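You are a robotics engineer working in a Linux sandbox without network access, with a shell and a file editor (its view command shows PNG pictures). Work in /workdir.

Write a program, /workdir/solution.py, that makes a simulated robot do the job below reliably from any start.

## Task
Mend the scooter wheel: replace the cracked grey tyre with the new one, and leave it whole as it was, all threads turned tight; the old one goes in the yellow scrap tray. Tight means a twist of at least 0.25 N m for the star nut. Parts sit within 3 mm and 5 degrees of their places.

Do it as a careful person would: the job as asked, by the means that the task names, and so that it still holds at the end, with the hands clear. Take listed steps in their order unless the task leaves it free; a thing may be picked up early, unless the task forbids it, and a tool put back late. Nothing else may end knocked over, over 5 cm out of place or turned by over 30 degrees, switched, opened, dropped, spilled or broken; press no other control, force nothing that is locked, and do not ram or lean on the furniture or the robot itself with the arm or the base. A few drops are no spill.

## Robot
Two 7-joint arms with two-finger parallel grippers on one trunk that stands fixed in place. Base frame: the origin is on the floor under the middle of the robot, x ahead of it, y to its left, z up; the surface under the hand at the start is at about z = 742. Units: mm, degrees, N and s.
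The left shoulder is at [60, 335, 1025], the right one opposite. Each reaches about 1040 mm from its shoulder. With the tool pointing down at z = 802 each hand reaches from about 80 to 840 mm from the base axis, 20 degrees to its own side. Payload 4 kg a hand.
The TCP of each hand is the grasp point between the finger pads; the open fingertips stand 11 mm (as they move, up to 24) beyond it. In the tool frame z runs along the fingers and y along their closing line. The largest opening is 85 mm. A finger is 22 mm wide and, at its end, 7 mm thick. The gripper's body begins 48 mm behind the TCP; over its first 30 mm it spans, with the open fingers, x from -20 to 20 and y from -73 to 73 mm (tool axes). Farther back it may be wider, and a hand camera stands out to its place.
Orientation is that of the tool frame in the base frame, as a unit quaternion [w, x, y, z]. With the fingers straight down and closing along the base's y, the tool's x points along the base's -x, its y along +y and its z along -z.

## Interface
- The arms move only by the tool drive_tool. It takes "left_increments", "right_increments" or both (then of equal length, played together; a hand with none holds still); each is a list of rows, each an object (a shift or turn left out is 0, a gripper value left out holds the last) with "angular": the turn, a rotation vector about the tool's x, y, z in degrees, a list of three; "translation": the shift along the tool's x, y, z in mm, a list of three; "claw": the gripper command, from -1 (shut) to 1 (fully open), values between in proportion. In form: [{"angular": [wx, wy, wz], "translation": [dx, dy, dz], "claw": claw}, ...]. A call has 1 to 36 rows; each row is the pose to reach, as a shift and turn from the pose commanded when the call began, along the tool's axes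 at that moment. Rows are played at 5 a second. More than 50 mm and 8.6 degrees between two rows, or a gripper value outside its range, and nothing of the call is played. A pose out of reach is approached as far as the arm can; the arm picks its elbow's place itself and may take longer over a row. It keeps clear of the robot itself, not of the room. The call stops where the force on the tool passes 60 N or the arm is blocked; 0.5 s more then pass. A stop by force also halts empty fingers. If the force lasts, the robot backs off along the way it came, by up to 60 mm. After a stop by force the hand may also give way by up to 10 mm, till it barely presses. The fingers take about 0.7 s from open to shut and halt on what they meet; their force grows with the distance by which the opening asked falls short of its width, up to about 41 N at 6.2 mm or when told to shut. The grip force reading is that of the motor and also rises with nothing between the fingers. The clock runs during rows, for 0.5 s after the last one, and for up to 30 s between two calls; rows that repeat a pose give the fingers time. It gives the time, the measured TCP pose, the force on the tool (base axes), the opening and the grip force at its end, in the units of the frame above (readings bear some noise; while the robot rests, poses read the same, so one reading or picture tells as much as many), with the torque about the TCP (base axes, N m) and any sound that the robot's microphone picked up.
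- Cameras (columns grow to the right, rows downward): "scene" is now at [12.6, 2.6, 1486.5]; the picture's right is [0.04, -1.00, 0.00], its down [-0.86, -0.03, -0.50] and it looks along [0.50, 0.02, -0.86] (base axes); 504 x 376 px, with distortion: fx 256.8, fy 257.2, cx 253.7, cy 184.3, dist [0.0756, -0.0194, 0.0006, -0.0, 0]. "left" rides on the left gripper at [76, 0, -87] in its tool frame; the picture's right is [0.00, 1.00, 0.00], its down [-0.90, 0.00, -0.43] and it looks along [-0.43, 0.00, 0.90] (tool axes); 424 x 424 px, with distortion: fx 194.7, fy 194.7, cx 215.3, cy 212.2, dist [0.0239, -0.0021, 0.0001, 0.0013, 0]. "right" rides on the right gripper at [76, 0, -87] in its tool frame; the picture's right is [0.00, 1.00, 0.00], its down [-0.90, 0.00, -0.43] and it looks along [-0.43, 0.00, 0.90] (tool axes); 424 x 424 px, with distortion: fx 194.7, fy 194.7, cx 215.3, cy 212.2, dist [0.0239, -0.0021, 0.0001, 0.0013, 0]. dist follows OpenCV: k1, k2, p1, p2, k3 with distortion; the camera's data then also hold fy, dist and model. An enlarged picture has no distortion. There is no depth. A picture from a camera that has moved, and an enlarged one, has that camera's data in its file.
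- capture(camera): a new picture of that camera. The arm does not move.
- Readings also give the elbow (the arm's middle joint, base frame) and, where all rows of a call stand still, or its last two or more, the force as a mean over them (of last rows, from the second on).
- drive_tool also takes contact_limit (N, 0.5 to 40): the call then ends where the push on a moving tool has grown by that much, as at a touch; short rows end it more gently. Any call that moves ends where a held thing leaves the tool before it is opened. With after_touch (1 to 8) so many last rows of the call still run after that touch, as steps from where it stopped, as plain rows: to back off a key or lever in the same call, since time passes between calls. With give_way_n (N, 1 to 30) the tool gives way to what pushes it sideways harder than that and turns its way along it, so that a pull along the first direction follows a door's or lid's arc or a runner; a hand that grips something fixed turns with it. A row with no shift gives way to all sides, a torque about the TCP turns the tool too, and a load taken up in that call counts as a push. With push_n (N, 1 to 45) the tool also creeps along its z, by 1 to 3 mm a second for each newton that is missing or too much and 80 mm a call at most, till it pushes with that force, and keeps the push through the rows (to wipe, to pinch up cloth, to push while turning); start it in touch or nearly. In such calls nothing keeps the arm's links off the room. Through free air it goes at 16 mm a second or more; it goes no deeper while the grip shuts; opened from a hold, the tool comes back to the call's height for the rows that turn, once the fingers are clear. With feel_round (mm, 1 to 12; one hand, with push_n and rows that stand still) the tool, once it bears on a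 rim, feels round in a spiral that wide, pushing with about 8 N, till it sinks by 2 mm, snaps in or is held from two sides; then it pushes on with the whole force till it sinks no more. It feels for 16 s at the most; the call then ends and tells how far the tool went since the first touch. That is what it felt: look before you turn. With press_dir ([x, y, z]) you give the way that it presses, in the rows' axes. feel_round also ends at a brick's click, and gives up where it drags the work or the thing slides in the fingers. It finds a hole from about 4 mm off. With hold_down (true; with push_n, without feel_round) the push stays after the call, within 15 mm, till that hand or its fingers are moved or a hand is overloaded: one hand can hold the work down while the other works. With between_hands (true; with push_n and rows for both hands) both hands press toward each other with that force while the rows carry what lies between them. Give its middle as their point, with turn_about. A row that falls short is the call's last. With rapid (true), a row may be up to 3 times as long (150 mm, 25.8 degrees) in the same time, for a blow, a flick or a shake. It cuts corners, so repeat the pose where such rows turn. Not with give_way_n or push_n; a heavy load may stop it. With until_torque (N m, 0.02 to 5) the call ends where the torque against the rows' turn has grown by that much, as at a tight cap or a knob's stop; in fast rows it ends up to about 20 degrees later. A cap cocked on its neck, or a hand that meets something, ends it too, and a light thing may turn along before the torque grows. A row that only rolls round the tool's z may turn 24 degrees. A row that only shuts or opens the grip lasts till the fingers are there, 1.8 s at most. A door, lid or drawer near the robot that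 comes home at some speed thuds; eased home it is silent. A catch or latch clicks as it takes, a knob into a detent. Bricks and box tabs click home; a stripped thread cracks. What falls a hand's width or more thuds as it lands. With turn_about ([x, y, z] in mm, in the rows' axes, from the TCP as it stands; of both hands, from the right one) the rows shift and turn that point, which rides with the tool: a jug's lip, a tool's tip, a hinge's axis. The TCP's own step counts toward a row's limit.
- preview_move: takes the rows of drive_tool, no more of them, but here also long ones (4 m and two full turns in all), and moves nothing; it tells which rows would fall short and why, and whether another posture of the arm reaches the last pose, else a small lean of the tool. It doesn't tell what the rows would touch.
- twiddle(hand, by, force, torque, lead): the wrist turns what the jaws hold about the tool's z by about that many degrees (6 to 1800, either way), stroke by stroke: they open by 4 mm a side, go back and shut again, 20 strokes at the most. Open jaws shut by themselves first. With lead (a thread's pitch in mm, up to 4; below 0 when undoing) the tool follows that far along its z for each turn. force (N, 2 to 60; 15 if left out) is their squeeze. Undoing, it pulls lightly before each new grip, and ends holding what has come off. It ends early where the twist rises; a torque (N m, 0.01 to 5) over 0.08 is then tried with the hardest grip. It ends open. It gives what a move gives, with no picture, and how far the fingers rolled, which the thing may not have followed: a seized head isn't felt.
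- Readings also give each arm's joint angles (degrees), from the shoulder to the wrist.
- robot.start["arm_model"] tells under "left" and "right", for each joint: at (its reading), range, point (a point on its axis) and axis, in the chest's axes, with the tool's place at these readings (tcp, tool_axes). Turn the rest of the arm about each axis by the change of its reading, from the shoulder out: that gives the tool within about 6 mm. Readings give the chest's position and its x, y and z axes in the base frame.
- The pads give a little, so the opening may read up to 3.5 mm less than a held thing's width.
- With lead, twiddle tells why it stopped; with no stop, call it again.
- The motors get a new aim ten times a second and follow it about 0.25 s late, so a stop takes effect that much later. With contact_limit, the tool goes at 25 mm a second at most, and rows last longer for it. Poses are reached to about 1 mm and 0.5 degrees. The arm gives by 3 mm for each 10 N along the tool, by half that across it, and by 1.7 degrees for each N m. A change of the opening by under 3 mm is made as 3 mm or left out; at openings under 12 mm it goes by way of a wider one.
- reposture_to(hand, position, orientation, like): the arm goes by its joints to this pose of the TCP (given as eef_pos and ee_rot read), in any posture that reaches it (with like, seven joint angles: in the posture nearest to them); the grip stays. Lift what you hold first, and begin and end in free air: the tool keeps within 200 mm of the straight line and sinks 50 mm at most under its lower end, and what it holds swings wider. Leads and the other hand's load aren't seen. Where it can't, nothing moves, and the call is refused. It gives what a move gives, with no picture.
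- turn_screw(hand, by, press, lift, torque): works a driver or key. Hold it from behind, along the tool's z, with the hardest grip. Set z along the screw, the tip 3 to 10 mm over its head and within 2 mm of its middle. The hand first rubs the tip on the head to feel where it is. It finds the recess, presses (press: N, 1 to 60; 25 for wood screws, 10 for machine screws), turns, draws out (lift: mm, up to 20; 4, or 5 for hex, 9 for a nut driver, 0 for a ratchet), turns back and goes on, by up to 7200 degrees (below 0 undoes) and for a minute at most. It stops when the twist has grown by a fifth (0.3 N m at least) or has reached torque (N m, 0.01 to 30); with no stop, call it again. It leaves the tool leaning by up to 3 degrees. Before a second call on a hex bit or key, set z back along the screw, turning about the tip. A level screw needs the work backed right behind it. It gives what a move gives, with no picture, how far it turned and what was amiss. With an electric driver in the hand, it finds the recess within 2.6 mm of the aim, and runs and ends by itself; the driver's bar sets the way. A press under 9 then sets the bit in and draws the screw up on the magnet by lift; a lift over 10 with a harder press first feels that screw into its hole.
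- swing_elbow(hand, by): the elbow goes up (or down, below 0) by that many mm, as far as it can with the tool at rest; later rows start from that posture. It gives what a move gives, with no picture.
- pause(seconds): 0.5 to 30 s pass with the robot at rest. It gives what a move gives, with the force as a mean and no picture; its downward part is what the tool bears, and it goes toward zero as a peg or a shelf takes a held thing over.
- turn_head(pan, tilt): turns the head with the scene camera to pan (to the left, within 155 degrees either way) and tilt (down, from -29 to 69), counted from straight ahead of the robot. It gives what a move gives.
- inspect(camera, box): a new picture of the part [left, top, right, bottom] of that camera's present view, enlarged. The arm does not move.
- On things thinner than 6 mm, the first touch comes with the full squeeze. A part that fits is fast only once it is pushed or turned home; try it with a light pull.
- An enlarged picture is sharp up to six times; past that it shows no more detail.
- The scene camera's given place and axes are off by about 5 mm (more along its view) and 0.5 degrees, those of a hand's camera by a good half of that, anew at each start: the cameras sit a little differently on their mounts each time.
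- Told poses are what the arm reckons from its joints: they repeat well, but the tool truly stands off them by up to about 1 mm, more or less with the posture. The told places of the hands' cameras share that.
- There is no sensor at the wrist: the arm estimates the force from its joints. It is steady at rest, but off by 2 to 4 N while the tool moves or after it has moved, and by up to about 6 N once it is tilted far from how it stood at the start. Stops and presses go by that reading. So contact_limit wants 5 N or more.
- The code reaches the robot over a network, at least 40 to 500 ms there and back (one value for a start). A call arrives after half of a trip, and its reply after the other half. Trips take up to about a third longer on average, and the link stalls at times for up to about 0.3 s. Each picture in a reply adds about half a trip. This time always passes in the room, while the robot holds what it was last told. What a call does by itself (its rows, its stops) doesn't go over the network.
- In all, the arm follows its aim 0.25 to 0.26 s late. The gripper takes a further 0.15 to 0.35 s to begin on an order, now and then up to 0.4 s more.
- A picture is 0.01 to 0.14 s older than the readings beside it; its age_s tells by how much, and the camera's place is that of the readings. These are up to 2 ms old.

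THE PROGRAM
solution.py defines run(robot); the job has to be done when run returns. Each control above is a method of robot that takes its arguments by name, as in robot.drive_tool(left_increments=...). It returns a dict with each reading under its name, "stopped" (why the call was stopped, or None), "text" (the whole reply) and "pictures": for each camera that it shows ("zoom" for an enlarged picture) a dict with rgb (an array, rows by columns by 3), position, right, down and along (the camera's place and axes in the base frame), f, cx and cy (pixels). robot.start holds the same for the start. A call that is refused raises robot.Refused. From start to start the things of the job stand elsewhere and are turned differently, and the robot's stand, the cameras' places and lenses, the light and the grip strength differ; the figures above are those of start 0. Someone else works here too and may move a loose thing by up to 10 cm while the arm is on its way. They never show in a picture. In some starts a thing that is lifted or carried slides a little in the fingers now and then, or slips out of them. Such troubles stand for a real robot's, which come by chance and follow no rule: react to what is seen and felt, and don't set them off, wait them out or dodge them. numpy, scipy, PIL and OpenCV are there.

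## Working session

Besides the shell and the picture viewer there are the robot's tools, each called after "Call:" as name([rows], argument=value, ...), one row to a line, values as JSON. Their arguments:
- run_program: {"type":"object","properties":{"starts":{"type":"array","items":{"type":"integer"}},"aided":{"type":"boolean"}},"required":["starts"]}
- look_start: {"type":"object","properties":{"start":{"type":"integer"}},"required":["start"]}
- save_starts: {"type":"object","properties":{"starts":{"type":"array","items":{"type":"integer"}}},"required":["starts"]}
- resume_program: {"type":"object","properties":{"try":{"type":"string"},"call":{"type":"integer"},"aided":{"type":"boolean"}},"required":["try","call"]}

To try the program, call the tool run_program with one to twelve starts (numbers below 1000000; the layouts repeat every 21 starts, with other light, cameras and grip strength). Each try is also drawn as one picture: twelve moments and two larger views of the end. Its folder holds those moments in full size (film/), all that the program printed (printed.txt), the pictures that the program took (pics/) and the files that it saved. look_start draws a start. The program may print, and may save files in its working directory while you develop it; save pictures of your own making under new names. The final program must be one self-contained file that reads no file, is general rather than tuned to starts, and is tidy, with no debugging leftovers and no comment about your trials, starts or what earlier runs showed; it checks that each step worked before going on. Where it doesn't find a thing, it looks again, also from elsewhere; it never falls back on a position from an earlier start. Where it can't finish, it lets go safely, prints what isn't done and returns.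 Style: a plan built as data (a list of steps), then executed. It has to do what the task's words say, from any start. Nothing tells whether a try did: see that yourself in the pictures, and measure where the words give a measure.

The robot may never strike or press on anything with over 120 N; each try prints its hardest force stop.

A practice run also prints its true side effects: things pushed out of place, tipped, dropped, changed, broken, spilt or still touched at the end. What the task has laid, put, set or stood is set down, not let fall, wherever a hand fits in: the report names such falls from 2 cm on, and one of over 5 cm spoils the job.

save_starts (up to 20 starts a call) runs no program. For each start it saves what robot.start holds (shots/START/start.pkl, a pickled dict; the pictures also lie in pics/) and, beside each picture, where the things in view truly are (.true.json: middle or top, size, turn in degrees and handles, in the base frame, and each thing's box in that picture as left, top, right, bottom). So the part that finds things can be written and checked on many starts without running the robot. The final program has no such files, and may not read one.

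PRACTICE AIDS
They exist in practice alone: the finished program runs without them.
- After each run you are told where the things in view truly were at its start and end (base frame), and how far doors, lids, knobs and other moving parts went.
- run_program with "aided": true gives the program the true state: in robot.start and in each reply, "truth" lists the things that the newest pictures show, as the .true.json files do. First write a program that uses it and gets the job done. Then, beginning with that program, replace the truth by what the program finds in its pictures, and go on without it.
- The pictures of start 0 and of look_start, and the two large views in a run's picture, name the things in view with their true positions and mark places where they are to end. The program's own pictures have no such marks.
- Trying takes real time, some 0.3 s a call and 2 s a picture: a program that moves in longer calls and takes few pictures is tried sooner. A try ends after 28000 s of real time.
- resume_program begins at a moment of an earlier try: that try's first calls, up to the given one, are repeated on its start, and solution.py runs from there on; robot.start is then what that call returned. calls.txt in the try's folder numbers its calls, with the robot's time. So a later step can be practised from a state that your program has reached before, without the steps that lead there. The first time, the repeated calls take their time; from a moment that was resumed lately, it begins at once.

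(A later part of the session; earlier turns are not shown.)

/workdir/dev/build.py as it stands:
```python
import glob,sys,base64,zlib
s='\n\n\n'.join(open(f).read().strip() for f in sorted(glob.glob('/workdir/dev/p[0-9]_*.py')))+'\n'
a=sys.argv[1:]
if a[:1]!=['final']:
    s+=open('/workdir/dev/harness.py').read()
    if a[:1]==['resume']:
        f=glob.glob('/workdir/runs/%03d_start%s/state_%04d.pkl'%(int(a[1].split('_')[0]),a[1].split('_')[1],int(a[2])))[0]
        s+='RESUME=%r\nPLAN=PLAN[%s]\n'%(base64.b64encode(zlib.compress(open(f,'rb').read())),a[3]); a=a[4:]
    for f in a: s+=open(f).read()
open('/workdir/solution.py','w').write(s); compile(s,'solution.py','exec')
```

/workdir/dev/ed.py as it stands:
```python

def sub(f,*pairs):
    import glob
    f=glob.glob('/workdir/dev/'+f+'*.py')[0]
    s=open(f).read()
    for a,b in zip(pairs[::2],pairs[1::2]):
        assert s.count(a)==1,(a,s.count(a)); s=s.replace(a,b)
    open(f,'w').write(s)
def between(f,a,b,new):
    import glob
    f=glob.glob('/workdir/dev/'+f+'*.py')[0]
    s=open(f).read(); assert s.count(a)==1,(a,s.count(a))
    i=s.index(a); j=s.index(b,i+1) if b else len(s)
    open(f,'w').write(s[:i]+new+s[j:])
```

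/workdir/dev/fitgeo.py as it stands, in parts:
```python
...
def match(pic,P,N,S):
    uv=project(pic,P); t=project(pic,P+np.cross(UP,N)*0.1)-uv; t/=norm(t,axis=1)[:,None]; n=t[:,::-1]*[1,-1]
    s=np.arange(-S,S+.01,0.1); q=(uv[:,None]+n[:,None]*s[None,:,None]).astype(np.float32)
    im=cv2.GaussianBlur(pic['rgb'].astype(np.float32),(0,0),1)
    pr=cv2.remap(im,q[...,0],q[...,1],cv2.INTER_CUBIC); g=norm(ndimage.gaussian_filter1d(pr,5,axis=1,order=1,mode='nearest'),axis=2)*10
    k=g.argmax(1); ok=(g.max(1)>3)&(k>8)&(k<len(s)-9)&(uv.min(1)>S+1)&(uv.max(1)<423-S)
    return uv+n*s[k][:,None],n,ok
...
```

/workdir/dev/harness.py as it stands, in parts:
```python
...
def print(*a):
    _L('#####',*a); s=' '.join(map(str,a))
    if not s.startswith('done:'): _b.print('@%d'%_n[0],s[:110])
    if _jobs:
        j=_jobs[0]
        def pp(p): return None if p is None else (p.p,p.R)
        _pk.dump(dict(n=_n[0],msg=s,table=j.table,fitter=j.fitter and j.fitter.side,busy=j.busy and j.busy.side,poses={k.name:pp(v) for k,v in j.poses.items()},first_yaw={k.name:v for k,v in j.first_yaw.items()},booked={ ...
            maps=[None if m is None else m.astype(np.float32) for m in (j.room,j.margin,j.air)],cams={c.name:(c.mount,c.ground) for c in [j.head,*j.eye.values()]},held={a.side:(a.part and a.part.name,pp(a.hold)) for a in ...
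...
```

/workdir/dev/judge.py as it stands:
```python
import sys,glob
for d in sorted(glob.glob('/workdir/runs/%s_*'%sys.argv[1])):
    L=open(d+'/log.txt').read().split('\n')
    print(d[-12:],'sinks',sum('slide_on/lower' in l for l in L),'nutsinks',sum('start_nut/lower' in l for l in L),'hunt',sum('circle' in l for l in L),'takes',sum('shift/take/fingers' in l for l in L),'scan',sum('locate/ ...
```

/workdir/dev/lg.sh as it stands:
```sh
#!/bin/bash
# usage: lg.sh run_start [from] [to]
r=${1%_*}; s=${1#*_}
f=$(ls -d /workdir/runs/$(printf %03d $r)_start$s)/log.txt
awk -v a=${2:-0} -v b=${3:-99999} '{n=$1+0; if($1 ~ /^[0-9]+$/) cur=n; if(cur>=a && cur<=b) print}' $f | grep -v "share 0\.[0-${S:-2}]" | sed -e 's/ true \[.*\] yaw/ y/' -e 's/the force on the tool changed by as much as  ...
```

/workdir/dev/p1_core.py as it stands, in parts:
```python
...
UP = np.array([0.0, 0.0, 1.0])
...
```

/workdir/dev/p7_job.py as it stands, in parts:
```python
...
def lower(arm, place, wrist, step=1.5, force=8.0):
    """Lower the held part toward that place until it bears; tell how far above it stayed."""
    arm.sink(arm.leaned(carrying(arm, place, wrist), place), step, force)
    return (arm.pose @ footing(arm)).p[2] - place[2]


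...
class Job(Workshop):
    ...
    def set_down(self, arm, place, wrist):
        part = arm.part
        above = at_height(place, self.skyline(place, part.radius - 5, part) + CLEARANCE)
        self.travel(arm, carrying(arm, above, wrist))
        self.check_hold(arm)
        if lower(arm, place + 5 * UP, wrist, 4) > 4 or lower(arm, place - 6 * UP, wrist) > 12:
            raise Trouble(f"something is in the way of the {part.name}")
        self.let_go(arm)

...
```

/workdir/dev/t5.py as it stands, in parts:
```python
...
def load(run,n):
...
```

Call:
run_program(starts=[297,298,299,300,301,302,303,304,305,306,307,308])

```text
start 297: the program ran to its end; ended at 919 s after 263 calls; force stops 0; side effects: none; picture: runs/032_start297/film.png
truly, at the start (base frame, mm): new tyre middle [552.0, 428.0, 762.0], turned -150.0 degrees; outer rim half middle [717.0, 186.0, 818.0], turned -81.0 degrees; brake disc middle [717.0, 186.0, 849.0], turned -81.0 degrees; star nut middle [717.0, 186.0, 869.0], turned -81.0 degrees; cracked grey tyre middle [717.0, 186.0, 795.0], turned -81.0 degrees; yellow scrap tray top [761.0, -162.0, 745.0], turned 99.0 degrees
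truly, at the end (base frame, mm): new tyre middle [717.0, 185.0, 795.0], turned -178.0 degrees; outer rim half middle [718.0, 186.0, 818.0], turned -82.0 degrees; brake disc middle [718.0, 186.0, 849.0], turned -81.0 degrees; star nut middle [717.0, 186.0, 869.0], turned 42.0 degrees; cracked grey tyre middle [770.0, -163.0, 766.0], turned -112.0 degrees; yellow scrap tray top [761.0, -161.0, 745.0], turned 99.0 degrees

start 298: the program ran to its end; ended at 846 s after 253 calls; force stops 0; side effects: none; picture: runs/032_start298/film.png
truly, at the start (base frame, mm): new tyre middle [635.0, 404.0, 771.0], turned -33.0 degrees; outer rim half middle [664.0, 26.0, 826.0], turned -88.0 degrees; brake disc middle [664.0, 26.0, 857.0], turned -88.0 degrees; star nut middle [664.0, 26.0, 877.0], turned -88.0 degrees; cracked grey tyre middle [664.0, 26.0, 804.0], turned -88.0 degrees; yellow scrap tray top [663.0, -324.0, 753.0], turned 92.0 degrees
truly, at the end (base frame, mm): new tyre middle [663.0, 26.0, 804.0], turned -59.0 degrees; outer rim half middle [663.0, 27.0, 826.0], turned -88.0 degrees; brake disc middle [664.0, 26.0, 857.0], turned -88.0 degrees; star nut middle [664.0, 26.0, 877.0], turned 28.0 degrees; cracked grey tyre middle [662.0, -321.0, 775.0], turned -116.0 degrees; yellow scrap tray top [663.0, -324.0, 753.0], turned 92.0 degrees

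start 299: the program ran to its end; ended at 747 s after 231 calls; force stops 0; side effects: none; picture: runs/032_start299/film.png
truly, at the start (base frame, mm): new tyre middle [612.0, 166.0, 758.0], turned 45.0 degrees; outer rim half middle [687.0, -123.0, 814.0], turned -100.0 degrees; brake disc middle [687.0, -123.0, 844.0], turned -100.0 degrees; star nut middle [687.0, -123.0, 864.0], turned -100.0 degrees; cracked grey tyre middle [687.0, -123.0, 791.0], turned -100.0 degrees; yellow scrap tray top [615.0, -465.0, 740.0], turned 80.0 degrees; yellow scrap tray middle [615.0, -465.0, 751.0], turned -100.0 degrees
truly, at the end (base frame, mm): new tyre middle [687.0, -122.0, 791.0], turned 18.0 degrees; outer rim half middle [686.0, -123.0, 814.0], turned -100.0 degrees; brake disc middle [687.0, -123.0, 844.0], turned -101.0 degrees; star nut middle [687.0, -123.0, 864.0], turned -3.0 degrees; cracked grey tyre middle [614.0, -465.0, 762.0], turned -130.0 degrees; yellow scrap tray top [615.0, -465.0, 740.0], turned 80.0 degrees

start 300: the program ran to its end; ended at 780 s after 231 calls; force stops 0; side effects: none; picture: runs/032_start300/film.png
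truly, at the start (base frame, mm): new tyre middle [540.0, 264.0, 760.0], turned 13.0 degrees; outer rim half middle [642.0, -6.0, 816.0], turned -88.0 degrees; brake disc middle [642.0, -6.0, 846.0], turned -88.0 degrees; star nut middle [642.0, -6.0, 866.0], turned -88.0 degrees; cracked grey tyre middle [642.0, -6.0, 793.0], turned -88.0 degrees; yellow scrap tray top [646.0, -356.0, 742.0], turned 92.0 degrees
truly, at the end (base frame, mm): new tyre middle [642.0, -5.0, 793.0], turned -3.0 degrees; outer rim half middle [642.0, -5.0, 816.0], turned -88.0 degrees; brake disc middle [642.0, -5.0, 846.0], turned -88.0 degrees; star nut middle [642.0, -6.0, 866.0], turned 22.0 degrees; cracked grey tyre middle [649.0, -355.0, 764.0], turned -120.0 degrees; yellow scrap tray top [646.0, -356.0, 742.0], turned 92.0 degrees

start 301: the program ran to its end; ended at 802 s after 239 calls; force stops 0; side effects: none; picture: runs/032_start301/film.png
truly, at the start (base frame, mm): new tyre middle [565.0, 404.0, 757.0], turned 127.0 degrees; outer rim half middle [688.0, 41.0, 813.0], turned -91.0 degrees; brake disc middle [688.0, 41.0, 843.0], turned -91.0 degrees; star nut middle [688.0, 41.0, 863.0], turned -91.0 degrees; cracked grey tyre middle [688.0, 41.0, 790.0], turned -91.0 degrees; yellow scrap tray top [671.0, -309.0, 739.0], turned 89.0 degrees
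truly, at the end (base frame, mm): new tyre middle [688.0, 42.0, 790.0], turned 87.0 degrees; outer rim half middle [688.0, 41.0, 813.0], turned -91.0 degrees; brake disc middle [688.0, 41.0, 843.0], turned -91.0 degrees; star nut middle [688.0, 41.0, 863.0], turned 31.0 degrees; cracked grey tyre middle [673.0, -307.0, 761.0], turned -118.0 degrees; yellow scrap tray top [672.0, -308.0, 739.0], turned 89.0 degrees

start 302: the program ran to its end; ended at 863 s after 250 calls; force stops 0; side effects: none; picture: runs/032_start302/film.png
truly, at the start (base frame, mm): new tyre middle [623.0, 296.0, 763.0], turned 167.0 degrees; outer rim half middle [639.0, -8.0, 818.0], turned -88.0 degrees; brake disc middle [639.0, -8.0, 849.0], turned -88.0 degrees; star nut middle [639.0, -8.0, 869.0], turned -88.0 degrees; cracked grey tyre middle [639.0, -8.0, 796.0], turned -88.0 degrees; yellow scrap tray top [642.0, -358.0, 745.0], turned 92.0 degrees
truly, at the end (base frame, mm): inner rim half middle [640.0, -8.0, 783.0], turned -87.0 degrees; new tyre middle [639.0, -8.0, 796.0], turned 137.0 degrees; outer rim half middle [639.0, -8.0, 818.0], turned -88.0 degrees; brake disc middle [640.0, -8.0, 849.0], turned -88.0 degrees; star nut middle [639.0, -8.0, 869.0], turned 22.0 degrees; cracked grey tyre middle [644.0, -357.0, 767.0], turned -120.0 degrees; yellow scrap tray top [642.0, -358.0, 745.0], turned 92.0 degrees

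start 303: the program ran to its end; ended at 900 s after 255 calls; force stops 0; side effects: none; picture: runs/032_start303/film.png
truly, at the start (base frame, mm): new tyre middle [444.0, 264.0, 770.0], turned -66.0 degrees; outer rim half middle [643.0, -9.0, 825.0], turned -87.0 degrees; brake disc middle [643.0, -9.0, 856.0], turned -87.0 degrees; star nut middle [643.0, -9.0, 876.0], turned -87.0 degrees; cracked grey tyre middle [643.0, -9.0, 803.0], turned -87.0 degrees; yellow scrap tray top [650.0, -359.0, 752.0], turned 93.0 degrees; yellow scrap tray middle [650.0, -359.0, 763.0], turned -87.0 degrees
truly, at the end (base frame, mm): new tyre middle [642.0, -8.0, 803.0], turned -90.0 degrees; outer rim half middle [643.0, -8.0, 825.0], turned -87.0 degrees; brake disc middle [643.0, -9.0, 856.0], turned -87.0 degrees; star nut middle [643.0, -9.0, 876.0], turned 23.0 degrees; cracked grey tyre middle [655.0, -358.0, 774.0], turned -120.0 degrees; yellow scrap tray top [650.0, -359.0, 752.0], turned 93.0 degrees
@129 trouble (fit the new tyre): stopped in row 8 (right hand): the held thing left the tool; the commanded pose is

start 304: the program ran to its end; ended at 877 s after 276 calls; force stops 0; side effects: none; picture: runs/032_start304/film.png
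truly, at the start (base frame, mm): new tyre middle [601.0, 293.0, 758.0], turned -25.0 degrees; outer rim half middle [651.0, 26.0, 814.0], turned -92.0 degrees; brake disc middle [651.0, 26.0, 844.0], turned -92.0 degrees; star nut middle [651.0, 26.0, 864.0], turned -92.0 degrees; cracked grey tyre middle [651.0, 26.0, 791.0], turned -92.0 degrees; yellow scrap tray top [627.0, -323.0, 740.0], turned 88.0 degrees
truly, at the end (base frame, mm): inner rim half middle [651.0, 26.0, 779.0], turned -92.0 degrees; new tyre middle [651.0, 26.0, 791.0], turned -53.0 degrees; outer rim half middle [650.0, 26.0, 814.0], turned -92.0 degrees; brake disc middle [651.0, 26.0, 844.0], turned -93.0 degrees; star nut middle [651.0, 26.0, 864.0], turned 26.0 degrees; cracked grey tyre middle [631.0, -321.0, 762.0], turned -121.0 degrees; yellow scrap tray top [627.0, -323.0, 740.0], turned 88.0 degrees
@163 trouble (refit the outer rim half): stopped in row 4 (left hand): the held thing left the tool; the commanded 
@180 trouble (refit the outer rim half): stopped in row 5 (left hand): the held thing left the tool; the commanded

start 305: the program ran to its end; ended at 757 s after 229 calls; force stops 0; side effects: none; picture: runs/032_start305/film.png
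truly, at the start (base frame, mm): new tyre middle [624.0, 635.0, 759.0], turned -101.0 degrees; outer rim half middle [689.0, 290.0, 815.0], turned -79.0 degrees; brake disc middle [689.0, 290.0, 846.0], turned -79.0 degrees; star nut middle [689.0, 290.0, 866.0], turned -79.0 degrees; cracked grey tyre middle [689.0, 290.0, 792.0], turned -79.0 degrees; yellow scrap tray top [744.0, -56.0, 742.0], turned 101.0 degrees
truly, at the end (base frame, mm): new tyre middle [689.0, 290.0, 792.0], turned -136.0 degrees; outer rim half middle [689.0, 290.0, 815.0], turned -79.0 degrees; brake disc middle [689.0, 289.0, 846.0], turned -79.0 degrees; star nut middle [689.0, 290.0, 866.0], turned -128.0 degrees; cracked grey tyre middle [742.0, -56.0, 763.0], turned -110.0 degrees; yellow scrap tray top [744.0, -56.0, 742.0], turned 101.0 degrees

start 306: the program ran to its end; ended at 799 s after 240 calls; force stops 0; side effects: none; picture: runs/032_start306/film.png
truly, at the start (base frame, mm): new tyre middle [680.0, 234.0, 769.0], turned 75.0 degrees; outer rim half middle [689.0, -99.0, 825.0], turned -93.0 degrees; brake disc middle [689.0, -99.0, 855.0], turned -93.0 degrees; star nut middle [689.0, -99.0, 875.0], turned -93.0 degrees; cracked grey tyre middle [689.0, -99.0, 802.0], turned -93.0 degrees; yellow scrap tray top [661.0, -448.0, 751.0], turned 87.0 degrees; yellow scrap tray middle [661.0, -448.0, 762.0], turned -93.0 degrees
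truly, at the end (base frame, mm): inner rim half middle [690.0, -99.0, 790.0], turned -92.0 degrees; new tyre middle [690.0, -99.0, 802.0], turned 56.0 degrees; outer rim half middle [690.0, -99.0, 825.0], turned -93.0 degrees; brake disc middle [690.0, -98.0, 855.0], turned -93.0 degrees; star nut middle [689.0, -99.0, 875.0], turned 12.0 degrees; cracked grey tyre middle [661.0, -448.0, 773.0], turned -119.0 degrees; yellow scrap tray top [662.0, -448.0, 751.0], turned 87.0 degrees

start 307: the program ran to its end; ended at 853 s after 286 calls; force stops 0; side effects: none; picture: runs/032_start307/film.png
truly, at the start (base frame, mm): new tyre middle [565.0, 411.0, 770.0], turned -56.0 degrees; outer rim half middle [684.0, 57.0, 826.0], turned -87.0 degrees; brake disc middle [684.0, 57.0, 856.0], turned -87.0 degrees; star nut middle [684.0, 57.0, 876.0], turned -87.0 degrees; cracked grey tyre middle [684.0, 57.0, 803.0], turned -87.0 degrees; yellow scrap tray top [693.0, -293.0, 752.0], turned 93.0 degrees
truly, at the end (base frame, mm): new tyre middle [684.0, 56.0, 803.0], turned -94.0 degrees; outer rim half middle [684.0, 56.0, 826.0], turned -87.0 degrees; brake disc middle [684.0, 56.0, 856.0], turned -87.0 degrees; star nut middle [684.0, 57.0, 876.0], turned 29.0 degrees; cracked grey tyre middle [692.0, -294.0, 774.0], turned -114.0 degrees; yellow scrap tray top [692.0, -293.0, 752.0], turned 93.0 degrees
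@61 trouble (take off the brake disc): stopped in row 9 (left hand): the held thing left the tool; the commanded p
@135 trouble (put the cracked tyre in the scrap tray): something is in the way of the cracked grey tyre

start 308: the program ran to its end; ended at 848 s after 277 calls; force stops 0; side effects: none; picture: runs/032_start308/film.png
truly, at the start (base frame, mm): new tyre middle [747.0, 159.0, 754.0], turned -61.0 degrees; outer rim half middle [711.0, -225.0, 810.0], turned -103.0 degrees; brake disc middle [711.0, -225.0, 840.0], turned -103.0 degrees; star nut middle [711.0, -225.0, 860.0], turned -103.0 degrees; cracked grey tyre middle [711.0, -225.0, 787.0], turned -103.0 degrees; yellow scrap tray top [625.0, -564.0, 736.0], turned 77.0 degrees; yellow scrap tray middle [625.0, -564.0, 747.0], turned -103.0 degrees
truly, at the end (base frame, mm): inner rim half middle [712.0, -225.0, 775.0], turned -101.0 degrees; new tyre middle [711.0, -224.0, 787.0], turned -110.0 degrees; outer rim half middle [712.0, -224.0, 810.0], turned -102.0 degrees; brake disc middle [712.0, -225.0, 840.0], turned -102.0 degrees; star nut middle [711.0, -225.0, 860.0], turned 4.0 degrees; cracked grey tyre middle [627.0, -564.0, 758.0], turned -140.0 degrees; yellow scrap tray top [625.0, -564.0, 736.0], turned 77.0 degrees
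```

```bash
cd /workdir/dev && python judge.py 032; S=5 W=190 ./lg.sh 32_307 122 165; grep -h "set_down/lower/sink" ../runs/032_start30[016]/log.txt | grep " w 2[5-9]" | sed -e 's/the force on the tool changed by as much as was asked/TOUCH/' -e 's/, / /g' | cut -c1-190
```

```text
032_start297 sinks 9 nutsinks 1 hunt 0 takes 8 scan 0 0.06])] cpu 12.704893355
032_start298 sinks 13 nutsinks 1 hunt 0 takes 7 scan 0 0.06])] cpu 12.572159785
032_start299 sinks 9 nutsinks 1 hunt 0 takes 7 scan 0 ] cpu 10.993044966000001
032_start300 sinks 9 nutsinks 1 hunt 0 takes 7 scan 0 ] cpu 12.066175996999998
032_start301 sinks 9 nutsinks 1 hunt 0 takes 7 scan 0   0.  ])] cpu 12.3900434
032_start302 sinks 9 nutsinks 1 hunt 0 takes 7 scan 0 0.02])] cpu 12.985392052
032_start303 sinks 13 nutsinks 1 hunt 0 takes 8 scan 2 0.04])] cpu 14.632438131
032_start304 sinks 13 nutsinks 1 hunt 0 takes 9 scan 2 0.17])] cpu 14.554622062
032_start305 sinks 9 nutsinks 1 hunt 0 takes 7 scan 0 , 0.])] cpu 11.136578925
032_start306 sinks 9 nutsinks 1 hunt 0 takes 7 scan 0 0.02])] cpu 11.687542959
032_start307 sinks 9 nutsinks 1 hunt 0 takes 9 scan 0 ] cpu 14.086371120999999
032_start308 sinks 15 nutsinks 1 hunt 0 takes 8 scan 0  0.06])] cpu 12.44947719
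    122 shift/locate/glance cracked grey tyre [683.24  57.13 781.08] yaw 0.0 tilt 0.5 share 0.80 
    122 shift/locate/glance cracked grey tyre [683.24  57.13 781.08] yaw 0.0 tilt 0.5 share 0.80 
123 t425 take/straddle/fingers r [641.9 30.6 917.5] yaw 122.0 tilt 0.2 F [-0.4 -1.3 1.7] Tz 0.03 w 53.1 g 0.1 J347 -17 28 86
124 t426 take/straddle/travel r [604.8 11.9 854.1] yaw 119.8 tilt 0.1 F [-1.4 0.2 -0.2] Tz 0.09 w 53.1 g 0.1 J347 -18 53 80
    125 take/straddle/glance cracked grey tyre [683.27  57.31 780.37] yaw 0.0 tilt 1.2 share 0.72 
    125 take/straddle/glance cracked grey tyre [683.55  57.24 780.75] yaw 0.0 tilt 0.7 share 0.71 
    125 straddle/glance/find cracked grey tyre [683.48  57.27 780.73] yaw 0.0 tilt 0.8 share 0.72 
    125 straddle/glance/find cracked grey tyre [683.48  57.26 780.68] yaw 0.0 tilt 0.8 share 0.71 
126 t429 take/straddle/sink r [605.8 12.5 829.8] yaw 119.8 tilt 0.1 F [-1.0 0.3 1.2] Tz 0.08 w 53.1 g 0.0 J347 -17 54 80
    127 take/straddle/glance cracked grey tyre [683.81  56.33 779.19] yaw -0.0 tilt 1.8 share 0.81 
    127 take/straddle/glance cracked grey tyre [683.54  57.09 780.48] yaw -0.0 tilt 0.6 share 0.85 
128 t430 take/straddle/sink r [604.5 11.4 830.6] yaw 120.2 tilt 0.4 F [-1.0 -1.9 -0.5] Tz 0.08 w 53.1 g 0.1 J347 -17 55 80
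129 t431 shift/take/fingers r [604.8 11.7 830.2] yaw 120.1 tilt 0.3 F [-1.9 -0.3 -1.4] Tz 0.15 w 26.7 g 39.7 J347 -17 55 80
130 t436 scrap/shift/take r [604.2 11.7 935.2] yaw 120.1 tilt 0.3 F [-0.4 0.0 -4.9] Tz 0.02 w 26.7 g 40.2 J347 -18 45 81
    131 take/check_hold/glance cracked grey tyre [682.65  56.81 883.99] yaw -0.1 tilt 1.4 share 0.96 
132 t442 shift/set_down/travel r [601.2 -297.7 839.3] yaw 93.5 tilt 1.4 F [-0.9 -0.4 -5.0] Tz 0.03 w 26.7 g 40.2 J347 -13 84 81
    133 set_down/check_hold/glance cracked grey tyre [ 692.54 -291.92  790.52] yaw -26.7 tilt 0.1 share 0.94 
134 t444 set_down/lower/sink r [600.8 -297.5 807.0] yaw 93.4 tilt 1.9 F [-0.7 -1.2 -3.4] Tz 0.17 w 25.7 g 40.2 J347 -13 86 80 stopped in row 9: TOUCH
135 t446 set_down/lower/sink r [600.5 -297.5 807.0] yaw 93.4 tilt 1.9 F [-0.3 -0.3 -2.0] Tz 0.03 w 25.7 g 39.4 J347 -13 86 80 stopped in row 5: TOUCH
##### trouble (put the cracked tyre in the scrap tray): something is in the way of the cracked grey tyre
136 t454 recover/travel r [334.3 185.8 817.1] yaw 151.1 tilt 1.4 F [-0.7 -1.4 -5.9] Tz 0.15 w 25.7 g 40.1 J347 -26 75 72
137 t456 recover/travel r [328.0 206.1 849.4] yaw 153.3 tilt 1.7 F [-1.3 -1.3 -4.2] Tz 0.18 w 25.7 g 39.9 J347 -27 69 74
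138 t460 recover/sink r [328.3 206.0 803.1] yaw 153.4 tilt 1.5 F [0.0 -0.3 -3.0] Tz 0.04 w 25.7 g 40.4 J347 -26 71 73 stopped in row 19: TOUCH
139 t461 recover/let_go/fingers r [328.3 206.0 803.2] yaw 153.4 tilt 1.5 F [0.1 -0.6 0.3] Tz 0.2 w 43.2 g 0.1 J347 -26 71 73
140 t462 recover/let_go/move r [327.9 206.0 833.3] yaw 153.4 tilt 1.5 F [0.3 0.1 -0.7] Tz -0.11 w 43.2 g 0.0 J347 -27 70 74
141 t467 face/withdraw/travel r [366.6 -73.2 1008.2] yaw 40.2 tilt 0.2 F [0.3 -0.8 -0.6] Tz -0.01 w 43.2 g 0.0 J347 -4 97 -1
142 t472 face/withdraw/swing_to r [259.9 -569.9 1078.1] yaw -50.2 tilt 0.2 F [0.0 -0.8 -2.0] Tz 0.06 w 43.2 g 0.1 J347 14 100 1
145 t477 hover/travel/swing_to r [366.4 -72.7 1007.7] yaw 39.8 tilt 0.2 F [-1.2 -0.1 -0.7] Tz -0.02 w 43.2 g 0.1 J347 -1 97 -0
146 t482 locate/hover/travel r [367.4 287.3 851.2] yaw 153.7 tilt 0.0 F [-0.6 -1.2 -0.5] Tz 0.06 w 43.2 g 0.1 J347 -24 34 83
147 t484 shift/locate/fingers r [367.4 287.3 851.3] yaw 153.5 tilt 0.0 F [-0.5 -1.3 -0.6] Tz 0.05 w 85.1 g 0.0 J347 -24 34 83
    148 shift/locate/glance cracked grey tyre [369.04 287.15 747.78] yaw 33.1 tilt 0.5 share 0.84 
149 t485 take/straddle/fingers r [367.4 287.3 851.3] yaw 153.7 tilt 0.0 F [-0.4 -1.3 -0.7] Tz 0.03 w 53.1 g 0.0 J347 -24 34 83
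150 t487 take/straddle/travel r [328.3 206.4 820.7] yaw 152.9 tilt 0.2 F [-1.1 -0.1 -0.3] Tz 0.07 w 53.1 g 0.1 J347 -25 68 75
    151 take/straddle/glance cracked grey tyre [368.76 286.78 747.17] yaw 33.1 tilt 1.0 share 0.77 
    151 straddle/glance/find cracked grey tyre [369.17 286.72 746.43] yaw 0.0 tilt 1.6 share 0.73 
    151 straddle/glance/find cracked grey tyre [369.17 286.71 746.43] yaw 0.0 tilt 1.6 share 0.74 
152 t489 take/straddle/sink r [327.9 206.6 796.4] yaw 152.9 tilt 0.3 F [-1.7 -1.1 0.0] Tz 0.14 w 53.1 g 0.1 J347 -24 69 75
    153 take/straddle/glance cracked grey tyre [368.93 287.23 747.1 ] yaw 33.1 tilt 0.7 share 0.86 
154 t490 take/straddle/sink r [328.7 206.5 797.8] yaw 153.5 tilt 0.3 F [-0.8 -0.1 0.7] Tz 0.18 w 53.1 g 0.0 J347 -24 70 75
155 t492 shift/take/fingers r [328.5 206.2 797.9] yaw 153.5 tilt 0.3 F [0.1 -1.9 -1.4] Tz 0.08 w 26.7 g 39.8 J347 -24 69 75
156 t493 scrap/shift/take r [328.0 206.2 812.0] yaw 153.7 tilt 0.1 F [-1.0 -0.1 -4.6] Tz 0.06 w 26.7 g 40.0 J347 -25 69 75
    157 take/check_hold/glance cracked grey tyre [368.66 287.32 761.99] yaw 33.3 tilt 0.4 share 0.94 
158 t502 shift/set_down/travel r [599.5 -297.1 841.1] yaw 93.3 tilt 0.7 F [-0.8 0.5 -5.5] Tz 0.18 w 26.7 g 39.9 J347 -12 84 82
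159 t503 shift/set_down/travel r [600.8 -298.4 840.4] yaw 93.2 tilt 0.5 F [-1.0 -1.0 -3.8] Tz 0.12 w 26.7 g 39.6 J347 -12 83 82
    160 set_down/check_hold/glance cracked grey tyre [ 691.78 -293.26  791.  ] yaw -27.1 tilt 0.1 share 0.96 
161 t505 set_down/lower/sink r [600.3 -298.5 806.0] yaw 93.3 tilt 0.5 F [-0.2 0.2 -3.6] Tz 0.09 w 26.7 g 39.5 J347 -12 85 81
162 t508 set_down/lower/sink r [601.0 -298.1 802.2] yaw 93.2 tilt 1.1 F [0.9 -1.9 -2.6] Tz 0.01 w 26.7 g 40.1 J347 -11 85 81 stopped in row 8: TOUCH
163 t510 set_down/let_go/fingers r [599.9 -298.3 801.1] yaw 93.2 tilt 1.1 F [-1.5 -0.3 -0.4] Tz 0.02 w 43.2 g 0.1 J347 -11 86 81
164 t511 set_down/let_go/move r [599.9 -297.7 832.0] yaw 93.2 tilt 1.1 F [-0.2 -1.5 -0.4] Tz 0.18 w 43.2 g 0.1 J347 -12 84 81
165 t513 locate/hover/travel r [691.8 -293.8 849.0] yaw 93.5 tilt 0.4 F [-0.7 -0.7 -2.0] Tz -0.02 w 43.2 g 0.0 J347 -12 57 84
110 t425 set_down/lower/sink r [556.0 -353.0 795.6] yaw 87.6 tilt 1.4 F [0.1 0.2 -2.9] Tz 0.22 w 26.9 g 34.9 J347 -10 96 80
111 t428 set_down/lower/sink r [557.7 -352.6 791.2] yaw 87.6 tilt 1.2 F [0.7 -0.9 -1.9] Tz 0.14 w 26.9 g 35.3 J347 -10 96 81 stopped in row 8 (right hand): TOUCH
121 t443 set_down/lower/sink r [581.0 -311.6 792.7] yaw 92.3 tilt 0.9 F [-0.2 -0.5 -3.7] Tz -0.02 w 28.1 g 31.2 J347 -12 90 80
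122 t446 set_down/lower/sink r [580.4 -311.9 788.8] yaw 92.3 tilt 1.1 F [0.0 -1.0 -3.5] Tz -0.04 w 28.1 g 30.8 J347 -12 91 80 stopped in row 8 (right hand): TOUCH
110 t415 set_down/lower/sink r [571.3 -429.9 804.9] yaw 79.1 tilt 1.5 F [-0.4 0.8 -4.4] Tz 0.0 w 28.8 g 27.0 J347 -10 90 81
111 t418 set_down/lower/sink r [572.1 -429.5 800.9] yaw 79.1 tilt 1.6 F [-0.4 0.3 -3.3] Tz 0.11 w 28.8 g 26.9 J347 -10 90 81 stopped in row 8 (right hand): TOUCH
```

```bash
cd /workdir/dev && cat > catch.py <<'E'
import sys,glob,re,pickle,numpy as np
np.set_printoptions(suppress=True,precision=1,linewidth=200)
for d in sorted(sum([glob.glob('/workdir/runs/%s_*'%r) for r in sys.argv[1:]],[])):
    T=open(d+'/log.txt').read()
    if 'done: fit the new tyre' not in T: continue
    st=pickle.load(open(sorted(glob.glob(d+'/state_*'))[-1],'rb')); ax=st['poses']['stand'][0]
    a,b=T.split('done: fit the new tyre'); b=b.split('done: refit the outer')[0]
    vec=lambda l,k=0: np.array(re.findall(r'\[([^\]]*)\]',l)[k].replace(',',' ').split(),float)
    ty=vec([l for l in a.split('\n') if 'locate/glance new tyre' in l][-1])-ax
    off=None; out=[]; hand=None
    for l in b.split('\n'):
        if re.match(r'\d+ t',l): hand=vec(l)
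        if 'line_up/check_hold/glance' in l: off=vec(l)-hand
        if 'slide_on/lower' in l:
            p=hand+off-ax
            if p[2]<110 and (('stopped' in l and p[2]>70) or ('stopped' not in l and p[2]<65)): out.append('%s%s F%s'%('X' if p[2]>70 else 'ok',p,vec(l,1)[:2]))
    fin=[l for l in b.split('\n') if 'locate/glance outer' in l]
    print(d[-12:],'tyre',ty[:2],' '.join(out),'end',(vec(fin[-1])-ax)[:2])
E
python catch.py 027 029 030 031 032 | sed 's/  */ /g'
```

```text
027_start100 tyre [-0.6 -1.1] ok[ 0.3 0.1 59.9] F[-0.3 -0.2] ok[ 0.6 -0.7 58.2] F[-0.2 -0.2] end [-0.3 -0.6]
027_start101 tyre [-1.4 -0.4] ok[-0.1 -0.2 59. ] F[-0.7 -0.4] end [-0. -0.7]
027_start102 tyre [0.6 1.1] ok[-0.3 0.4 60.6] F[1.8 0.4] end [-0.9 0.2]
027_start103 tyre [-0.5 0.2] ok[-0. -0.1 59.7] F[-1.2 -0.5] ok[ 0.1 0.9 54.9] F[-2.3 -0.5] end [-0.4 0.3]
027_start105 tyre [-1.1 0.3] X[-0. -1. 80.1] F[-0.8 -1.5] X[-0.1 -0.6 79.8] F[-1.7 0.7] X[ 0.3 -0.8 79.8] F[-0.8 -0.3] X[-0.4 -0.7 80.5] F[-0.2 -1. ] end [-185.3 -147.2]
027_start106 tyre [0.2 0.6] ok[ 0.7 0.6 58.8] F[-1.8 -0.6] end [0.2 0.4]
027_start107 tyre [ 0.3 -0.1] ok[ 0.3 -0.2 59. ] F[ 0.4 -0.1] end [ 0.5 -0.8]
027_start108 tyre [-0.3 -0.6] ok[-0.7 -0. 59.3] F[-0.6 2.1] ok[-0. -0.6 54.7] F[-0.8 -0.1] end [-0.4 -0.5]
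027_start110 tyre [0.7 1.1] ok[ 0.8 0.3 59.3] F[-3. 3.1] end [0.5 0.1]
029_start109 tyre [-0.1 -0.6] X[ 0.5 0. 80.2] F[1.7 1.6] X[ 0.5 -0.2 80.6] F[-0.4 0.7] X[-0.1 0.2 80.7] F[1.1 0.4] X[ 0.2 0.4 80.9] F[ 0.5 -2.6] ok[-0.7 -0.4 58.3] F[ 4.9 -1.8] end [-0.8 0.4]
029_start111 tyre [-0.2 0.4] ok[-0.6 0.1 58.5] F[-1.4 0.2] ok[-0.6 -0.2 55. ] F[-2.8 1.8] end [-0.4 -0.5]
029_start112 tyre [-0.5 -0.4] X[-0.1 -0.5 81.4] F[-0.8 1.4] ok[ 0.6 -0.3 61.1] F[-7.3 4.1] end [ 0.2 -0.3]
029_start113 tyre [ 1.3 -0.5] ok[ 0.2 -0.3 59.3] F[ 2.7 -1.6] end [-1. 0.4]
029_start114 tyre [-0.5 0.1] ok[ 0.1 0.4 59.6] F[ 0.8 -0.5] ok[ 0. 0.9 55.5] F[-0.4 -0.8] end [-0.5 0.2]
029_start115 tyre [0.3 0.8] X[ 0.2 -0.1 80.1] F[-1. 0.6] ok[ 0.4 0.1 59.8] F[-7.3 1.3] end [ 0.4 -0.2]
029_start116 tyre [ 0.4 -0.5] ok[-0.3 -0.2 58.7] F[1.5 0.2] end [-0.2 0. ]
029_start117 tyre [ 0.8 -0.4] ok[ 0.2 -0.8 58.5] F[0.1 0.1] end [0.9 0.1]
029_start118 tyre [-0. -0.4] X[ 0.5 0.1 80.1] F[ 0.2 -1.5] ok[ 0.2 -0. 59.8] F[-5. -0.2] end [-0.4 -0.3]
029_start119 tyre [ 0.4 -0.3] ok[ 0.2 -0.1 59.3] F[ 0.8 -0.6] ok[-0.3 0.1 54.6] F[-1.5 -0.5] end [-0.7 -0.2]
029_start120 tyre [ 0.2 -0.7] ok[ 0.7 -0.3 59.5] F[-1. 0.1] end [0.2 0.5]
029_start126 tyre [-0.3 -0.5] ok[ 0.8 -0.4 58.8] F[ 0.4 -0.7] end [ 0.4 -0.5]
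030_start105 tyre [-0.4 1. ] X[ 0.6 -0.5 80.4] F[-1. 0.] ok[ 0.8 -0.4 62.4] F[-4.9 4.5] X[-0.4 -1. 79.5] F[-0.1 0.5] ok[-0.2 -0.4 60.3] F[-5.8 4.6] end [-0.1 -0.2]
030_start110 tyre [0.7 1.3] X[ 0.2 0.1 81. ] F[-2.6 -0.7] X[ 0.5 -0.2 80.9] F[-3.6 1.2] X[ 0.4 -0.1 80.8] F[-5.6 1. ] ok[-1. 0.5 59.8] F[2.3 2.3] ok[-1.1 -0.2 54.8] F[-1.1 0.6] end [-0.6 -0.2]
030_start111 tyre [0.7 1.1] ok[ 0.5 0.2 59.2] F[-0.1 2.5] end [ 0.1 -0.8]
030_start117 tyre [ 1.3 -1.8] ok[-0.2 -0.1 58.8] F[0.4 0.5] end [0.2 0.3]
/031_start20 tyre [0. 0.3] X[ 0.1 0.3 80. ] F[-0.6 -0.2] X[ 0.2 0.3 80.4] F[-4.5 0.8] ok[-0.9 0.3 59.5] F[ 4.4 -2.1] end [-0.8 -0. ]
031_start201 tyre [ 0.5 -0.8] ok[-0. -0.1 60.3] F[ 2. -1.6] end [-0.9 0.1]
031_start202 tyre [-0.1 -0.1] ok[-0.2 0.6 58.2] F[-0.1 0.9] ok[ 0.5 0.6 55.3] F[-1. 0.7] end [-0.2 0.7]
031_start203 tyre [ 1.4 -0.6] ok[ 0.7 -0.5 58.9] F[-0.3 -0.1] end [ 0.1 -0.4]
031_start204 tyre [-1.7 0.1] ok[-0.4 -0.2 60. ] F[ 0.3 -1.9] end [-0.1 0.5]
031_start205 tyre [ 0.1 -0.2] ok[-0.3 -0.4 59.6] F[ 0.3 -0.5] ok[ 0.4 0.1 55. ] F[-2.7 -2.5] end [0.4 0.2]
031_start206 tyre [0.6 0.7] ok[-0.3 -0. 58.3] F[ 1. -1.7] end [-0.1 0.1]
031_start207 tyre [1.2 1.2] X[ 0.2 0.3 81.3] F[-1.1 -1.4] X[ 1.1 -0.3 81.1] F[-4.8 -2.2] ok[ 0.2 0.2 60.9] F[ 3.3 -0.4] end [-0.8 -0. ]
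031_start208 tyre [0.3 0. ] X[ 0.4 0.1 80.2] F[-0.5 -1.4] ok[ 0.5 -0.4 60.7] F[-7.2 -0.4] ok[ 1.3 -0.3 58. ] F[ 0.2 -0.4] ok[ 1.3 -0.6 54.6] F[ 0.3 -1.5] end [ 0.3 -0.2]
031_start210 tyre [-0.9 -0.2] ok[-0.4 -0.1 59. ] F[-1.6 0.1] ok[-0.1 0.1 52.8] F[-0.3 0.6] end [0.5 0. ]
031_start211 tyre [0.8 0.9] ok[-0.3 0.2 58.5] F[-1.1 0.4] end [0.2 0.1]
031_start212 tyre [ 0.3 -0.9] ok[-0.4 -0. 58.7] F[ 1.1 -1.3] end [ 0.1 -0.1]
032_start297 tyre [ 0.1 -0.9] ok[ 0.1 0. 58.9] F[0.6 1.3] end [ 0.6 -0.4]
032_start298 tyre [-0.2 -0.7] X[ 1. 0.3 80.1] F[-0.6 0.7] X[ 1.1 0.3 80.6] F[-1.6 2.8] ok[-0.7 0.4 59.8] F[ 3.5 -0.4] end [-0.3 0.2]
032_start299 tyre [0.1 0.8] ok[-0.1 0.4 58.6] F[ 1.5 -0.1] end [-0.5 0.2]
032_start300 tyre [0. 0.5] ok[-0.3 -0.3 58. ] F[1.5 0.5] ok[-0.4 -0.2 54.3] F[-1.2 -0.1] end [-0.3 0.4]
032_start301 tyre [0.1 0.8] ok[-0.5 -0.3 59.3] F[-0.9 0.7] end [0. 0.]
032_start302 tyre [ 0.2 -1.2] ok[ 0.4 -0.1 60.3] F[ 0.3 -1.7] ok[ 0.2 0.8 55.1] F[-0.5 -1.1] end [0.1 0.7]
032_start303 tyre [0.3 0.7] X[ 0.1 -1. 79.4] F[-1.1 -0.9] X[ 0.6 -0.8 80.7] F[-2.5 -1.2] ok[-0.3 -0.3 59. ] F[-0.6 -3. ] ok[-0. -0.6 54.6] F[-1. -4.5] end [-0. 0.7]
032_start304 tyre [ 0.1 -1. ] X[ 0.3 0.5 80.5] F[ 1.2 -1.4] X[ 0.4 -0.1 80.9] F[-2.3 -1.1] ok[-0.8 0.2 59.9] F[ 5.3 -1.6] end [-0.6 0.2]
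032_start305 tyre [-0.7 -0.8] ok[-0.8 -0.2 59.9] F[ 0. -2.3] end [0.4 0.2]
032_start306 tyre [-0.1 -0.1] ok[ 0.5 -0.2 58.5] F[-1.4 1.1] ok[ 0.2 -0.1 54.9] F[-3. 1.3] end [0.2 0.4]
032_start307 tyre [ 0.2 -0.6] ok[ 0.3 -0. 59.3] F[ 0.2 -2.5] end [ 0.1 -0.5]
032_start308 tyre [0.6 0.7] X[ 0.9 1. 81. ] F[ 1.8 -0.5] X[ 1.2 0.7 81.2] F[-2.5 0.1] X[ 0.7 0.6 80.4] F[1.1 1.4] ok[ 0.7 1.3 59.7] F[-0.1 -2.8] ok[ 1. 0.9 55.2] F[-3. -0.6] end [0.6 0.5]
```

```bash
cd /workdir/dev && python - <<'E'
from ed import *
sub('p7','''if lower(arm, place + 5 * UP, wrist, 4) > 4 or lower(arm, place - 6 * UP, wrist) > 12:''','''if lower(arm, place + 5 * UP, wrist, 4) > 9 or lower(arm, place - 6 * UP, wrist) > 16:''')
E
python build.py
```

```text
(no output)
```

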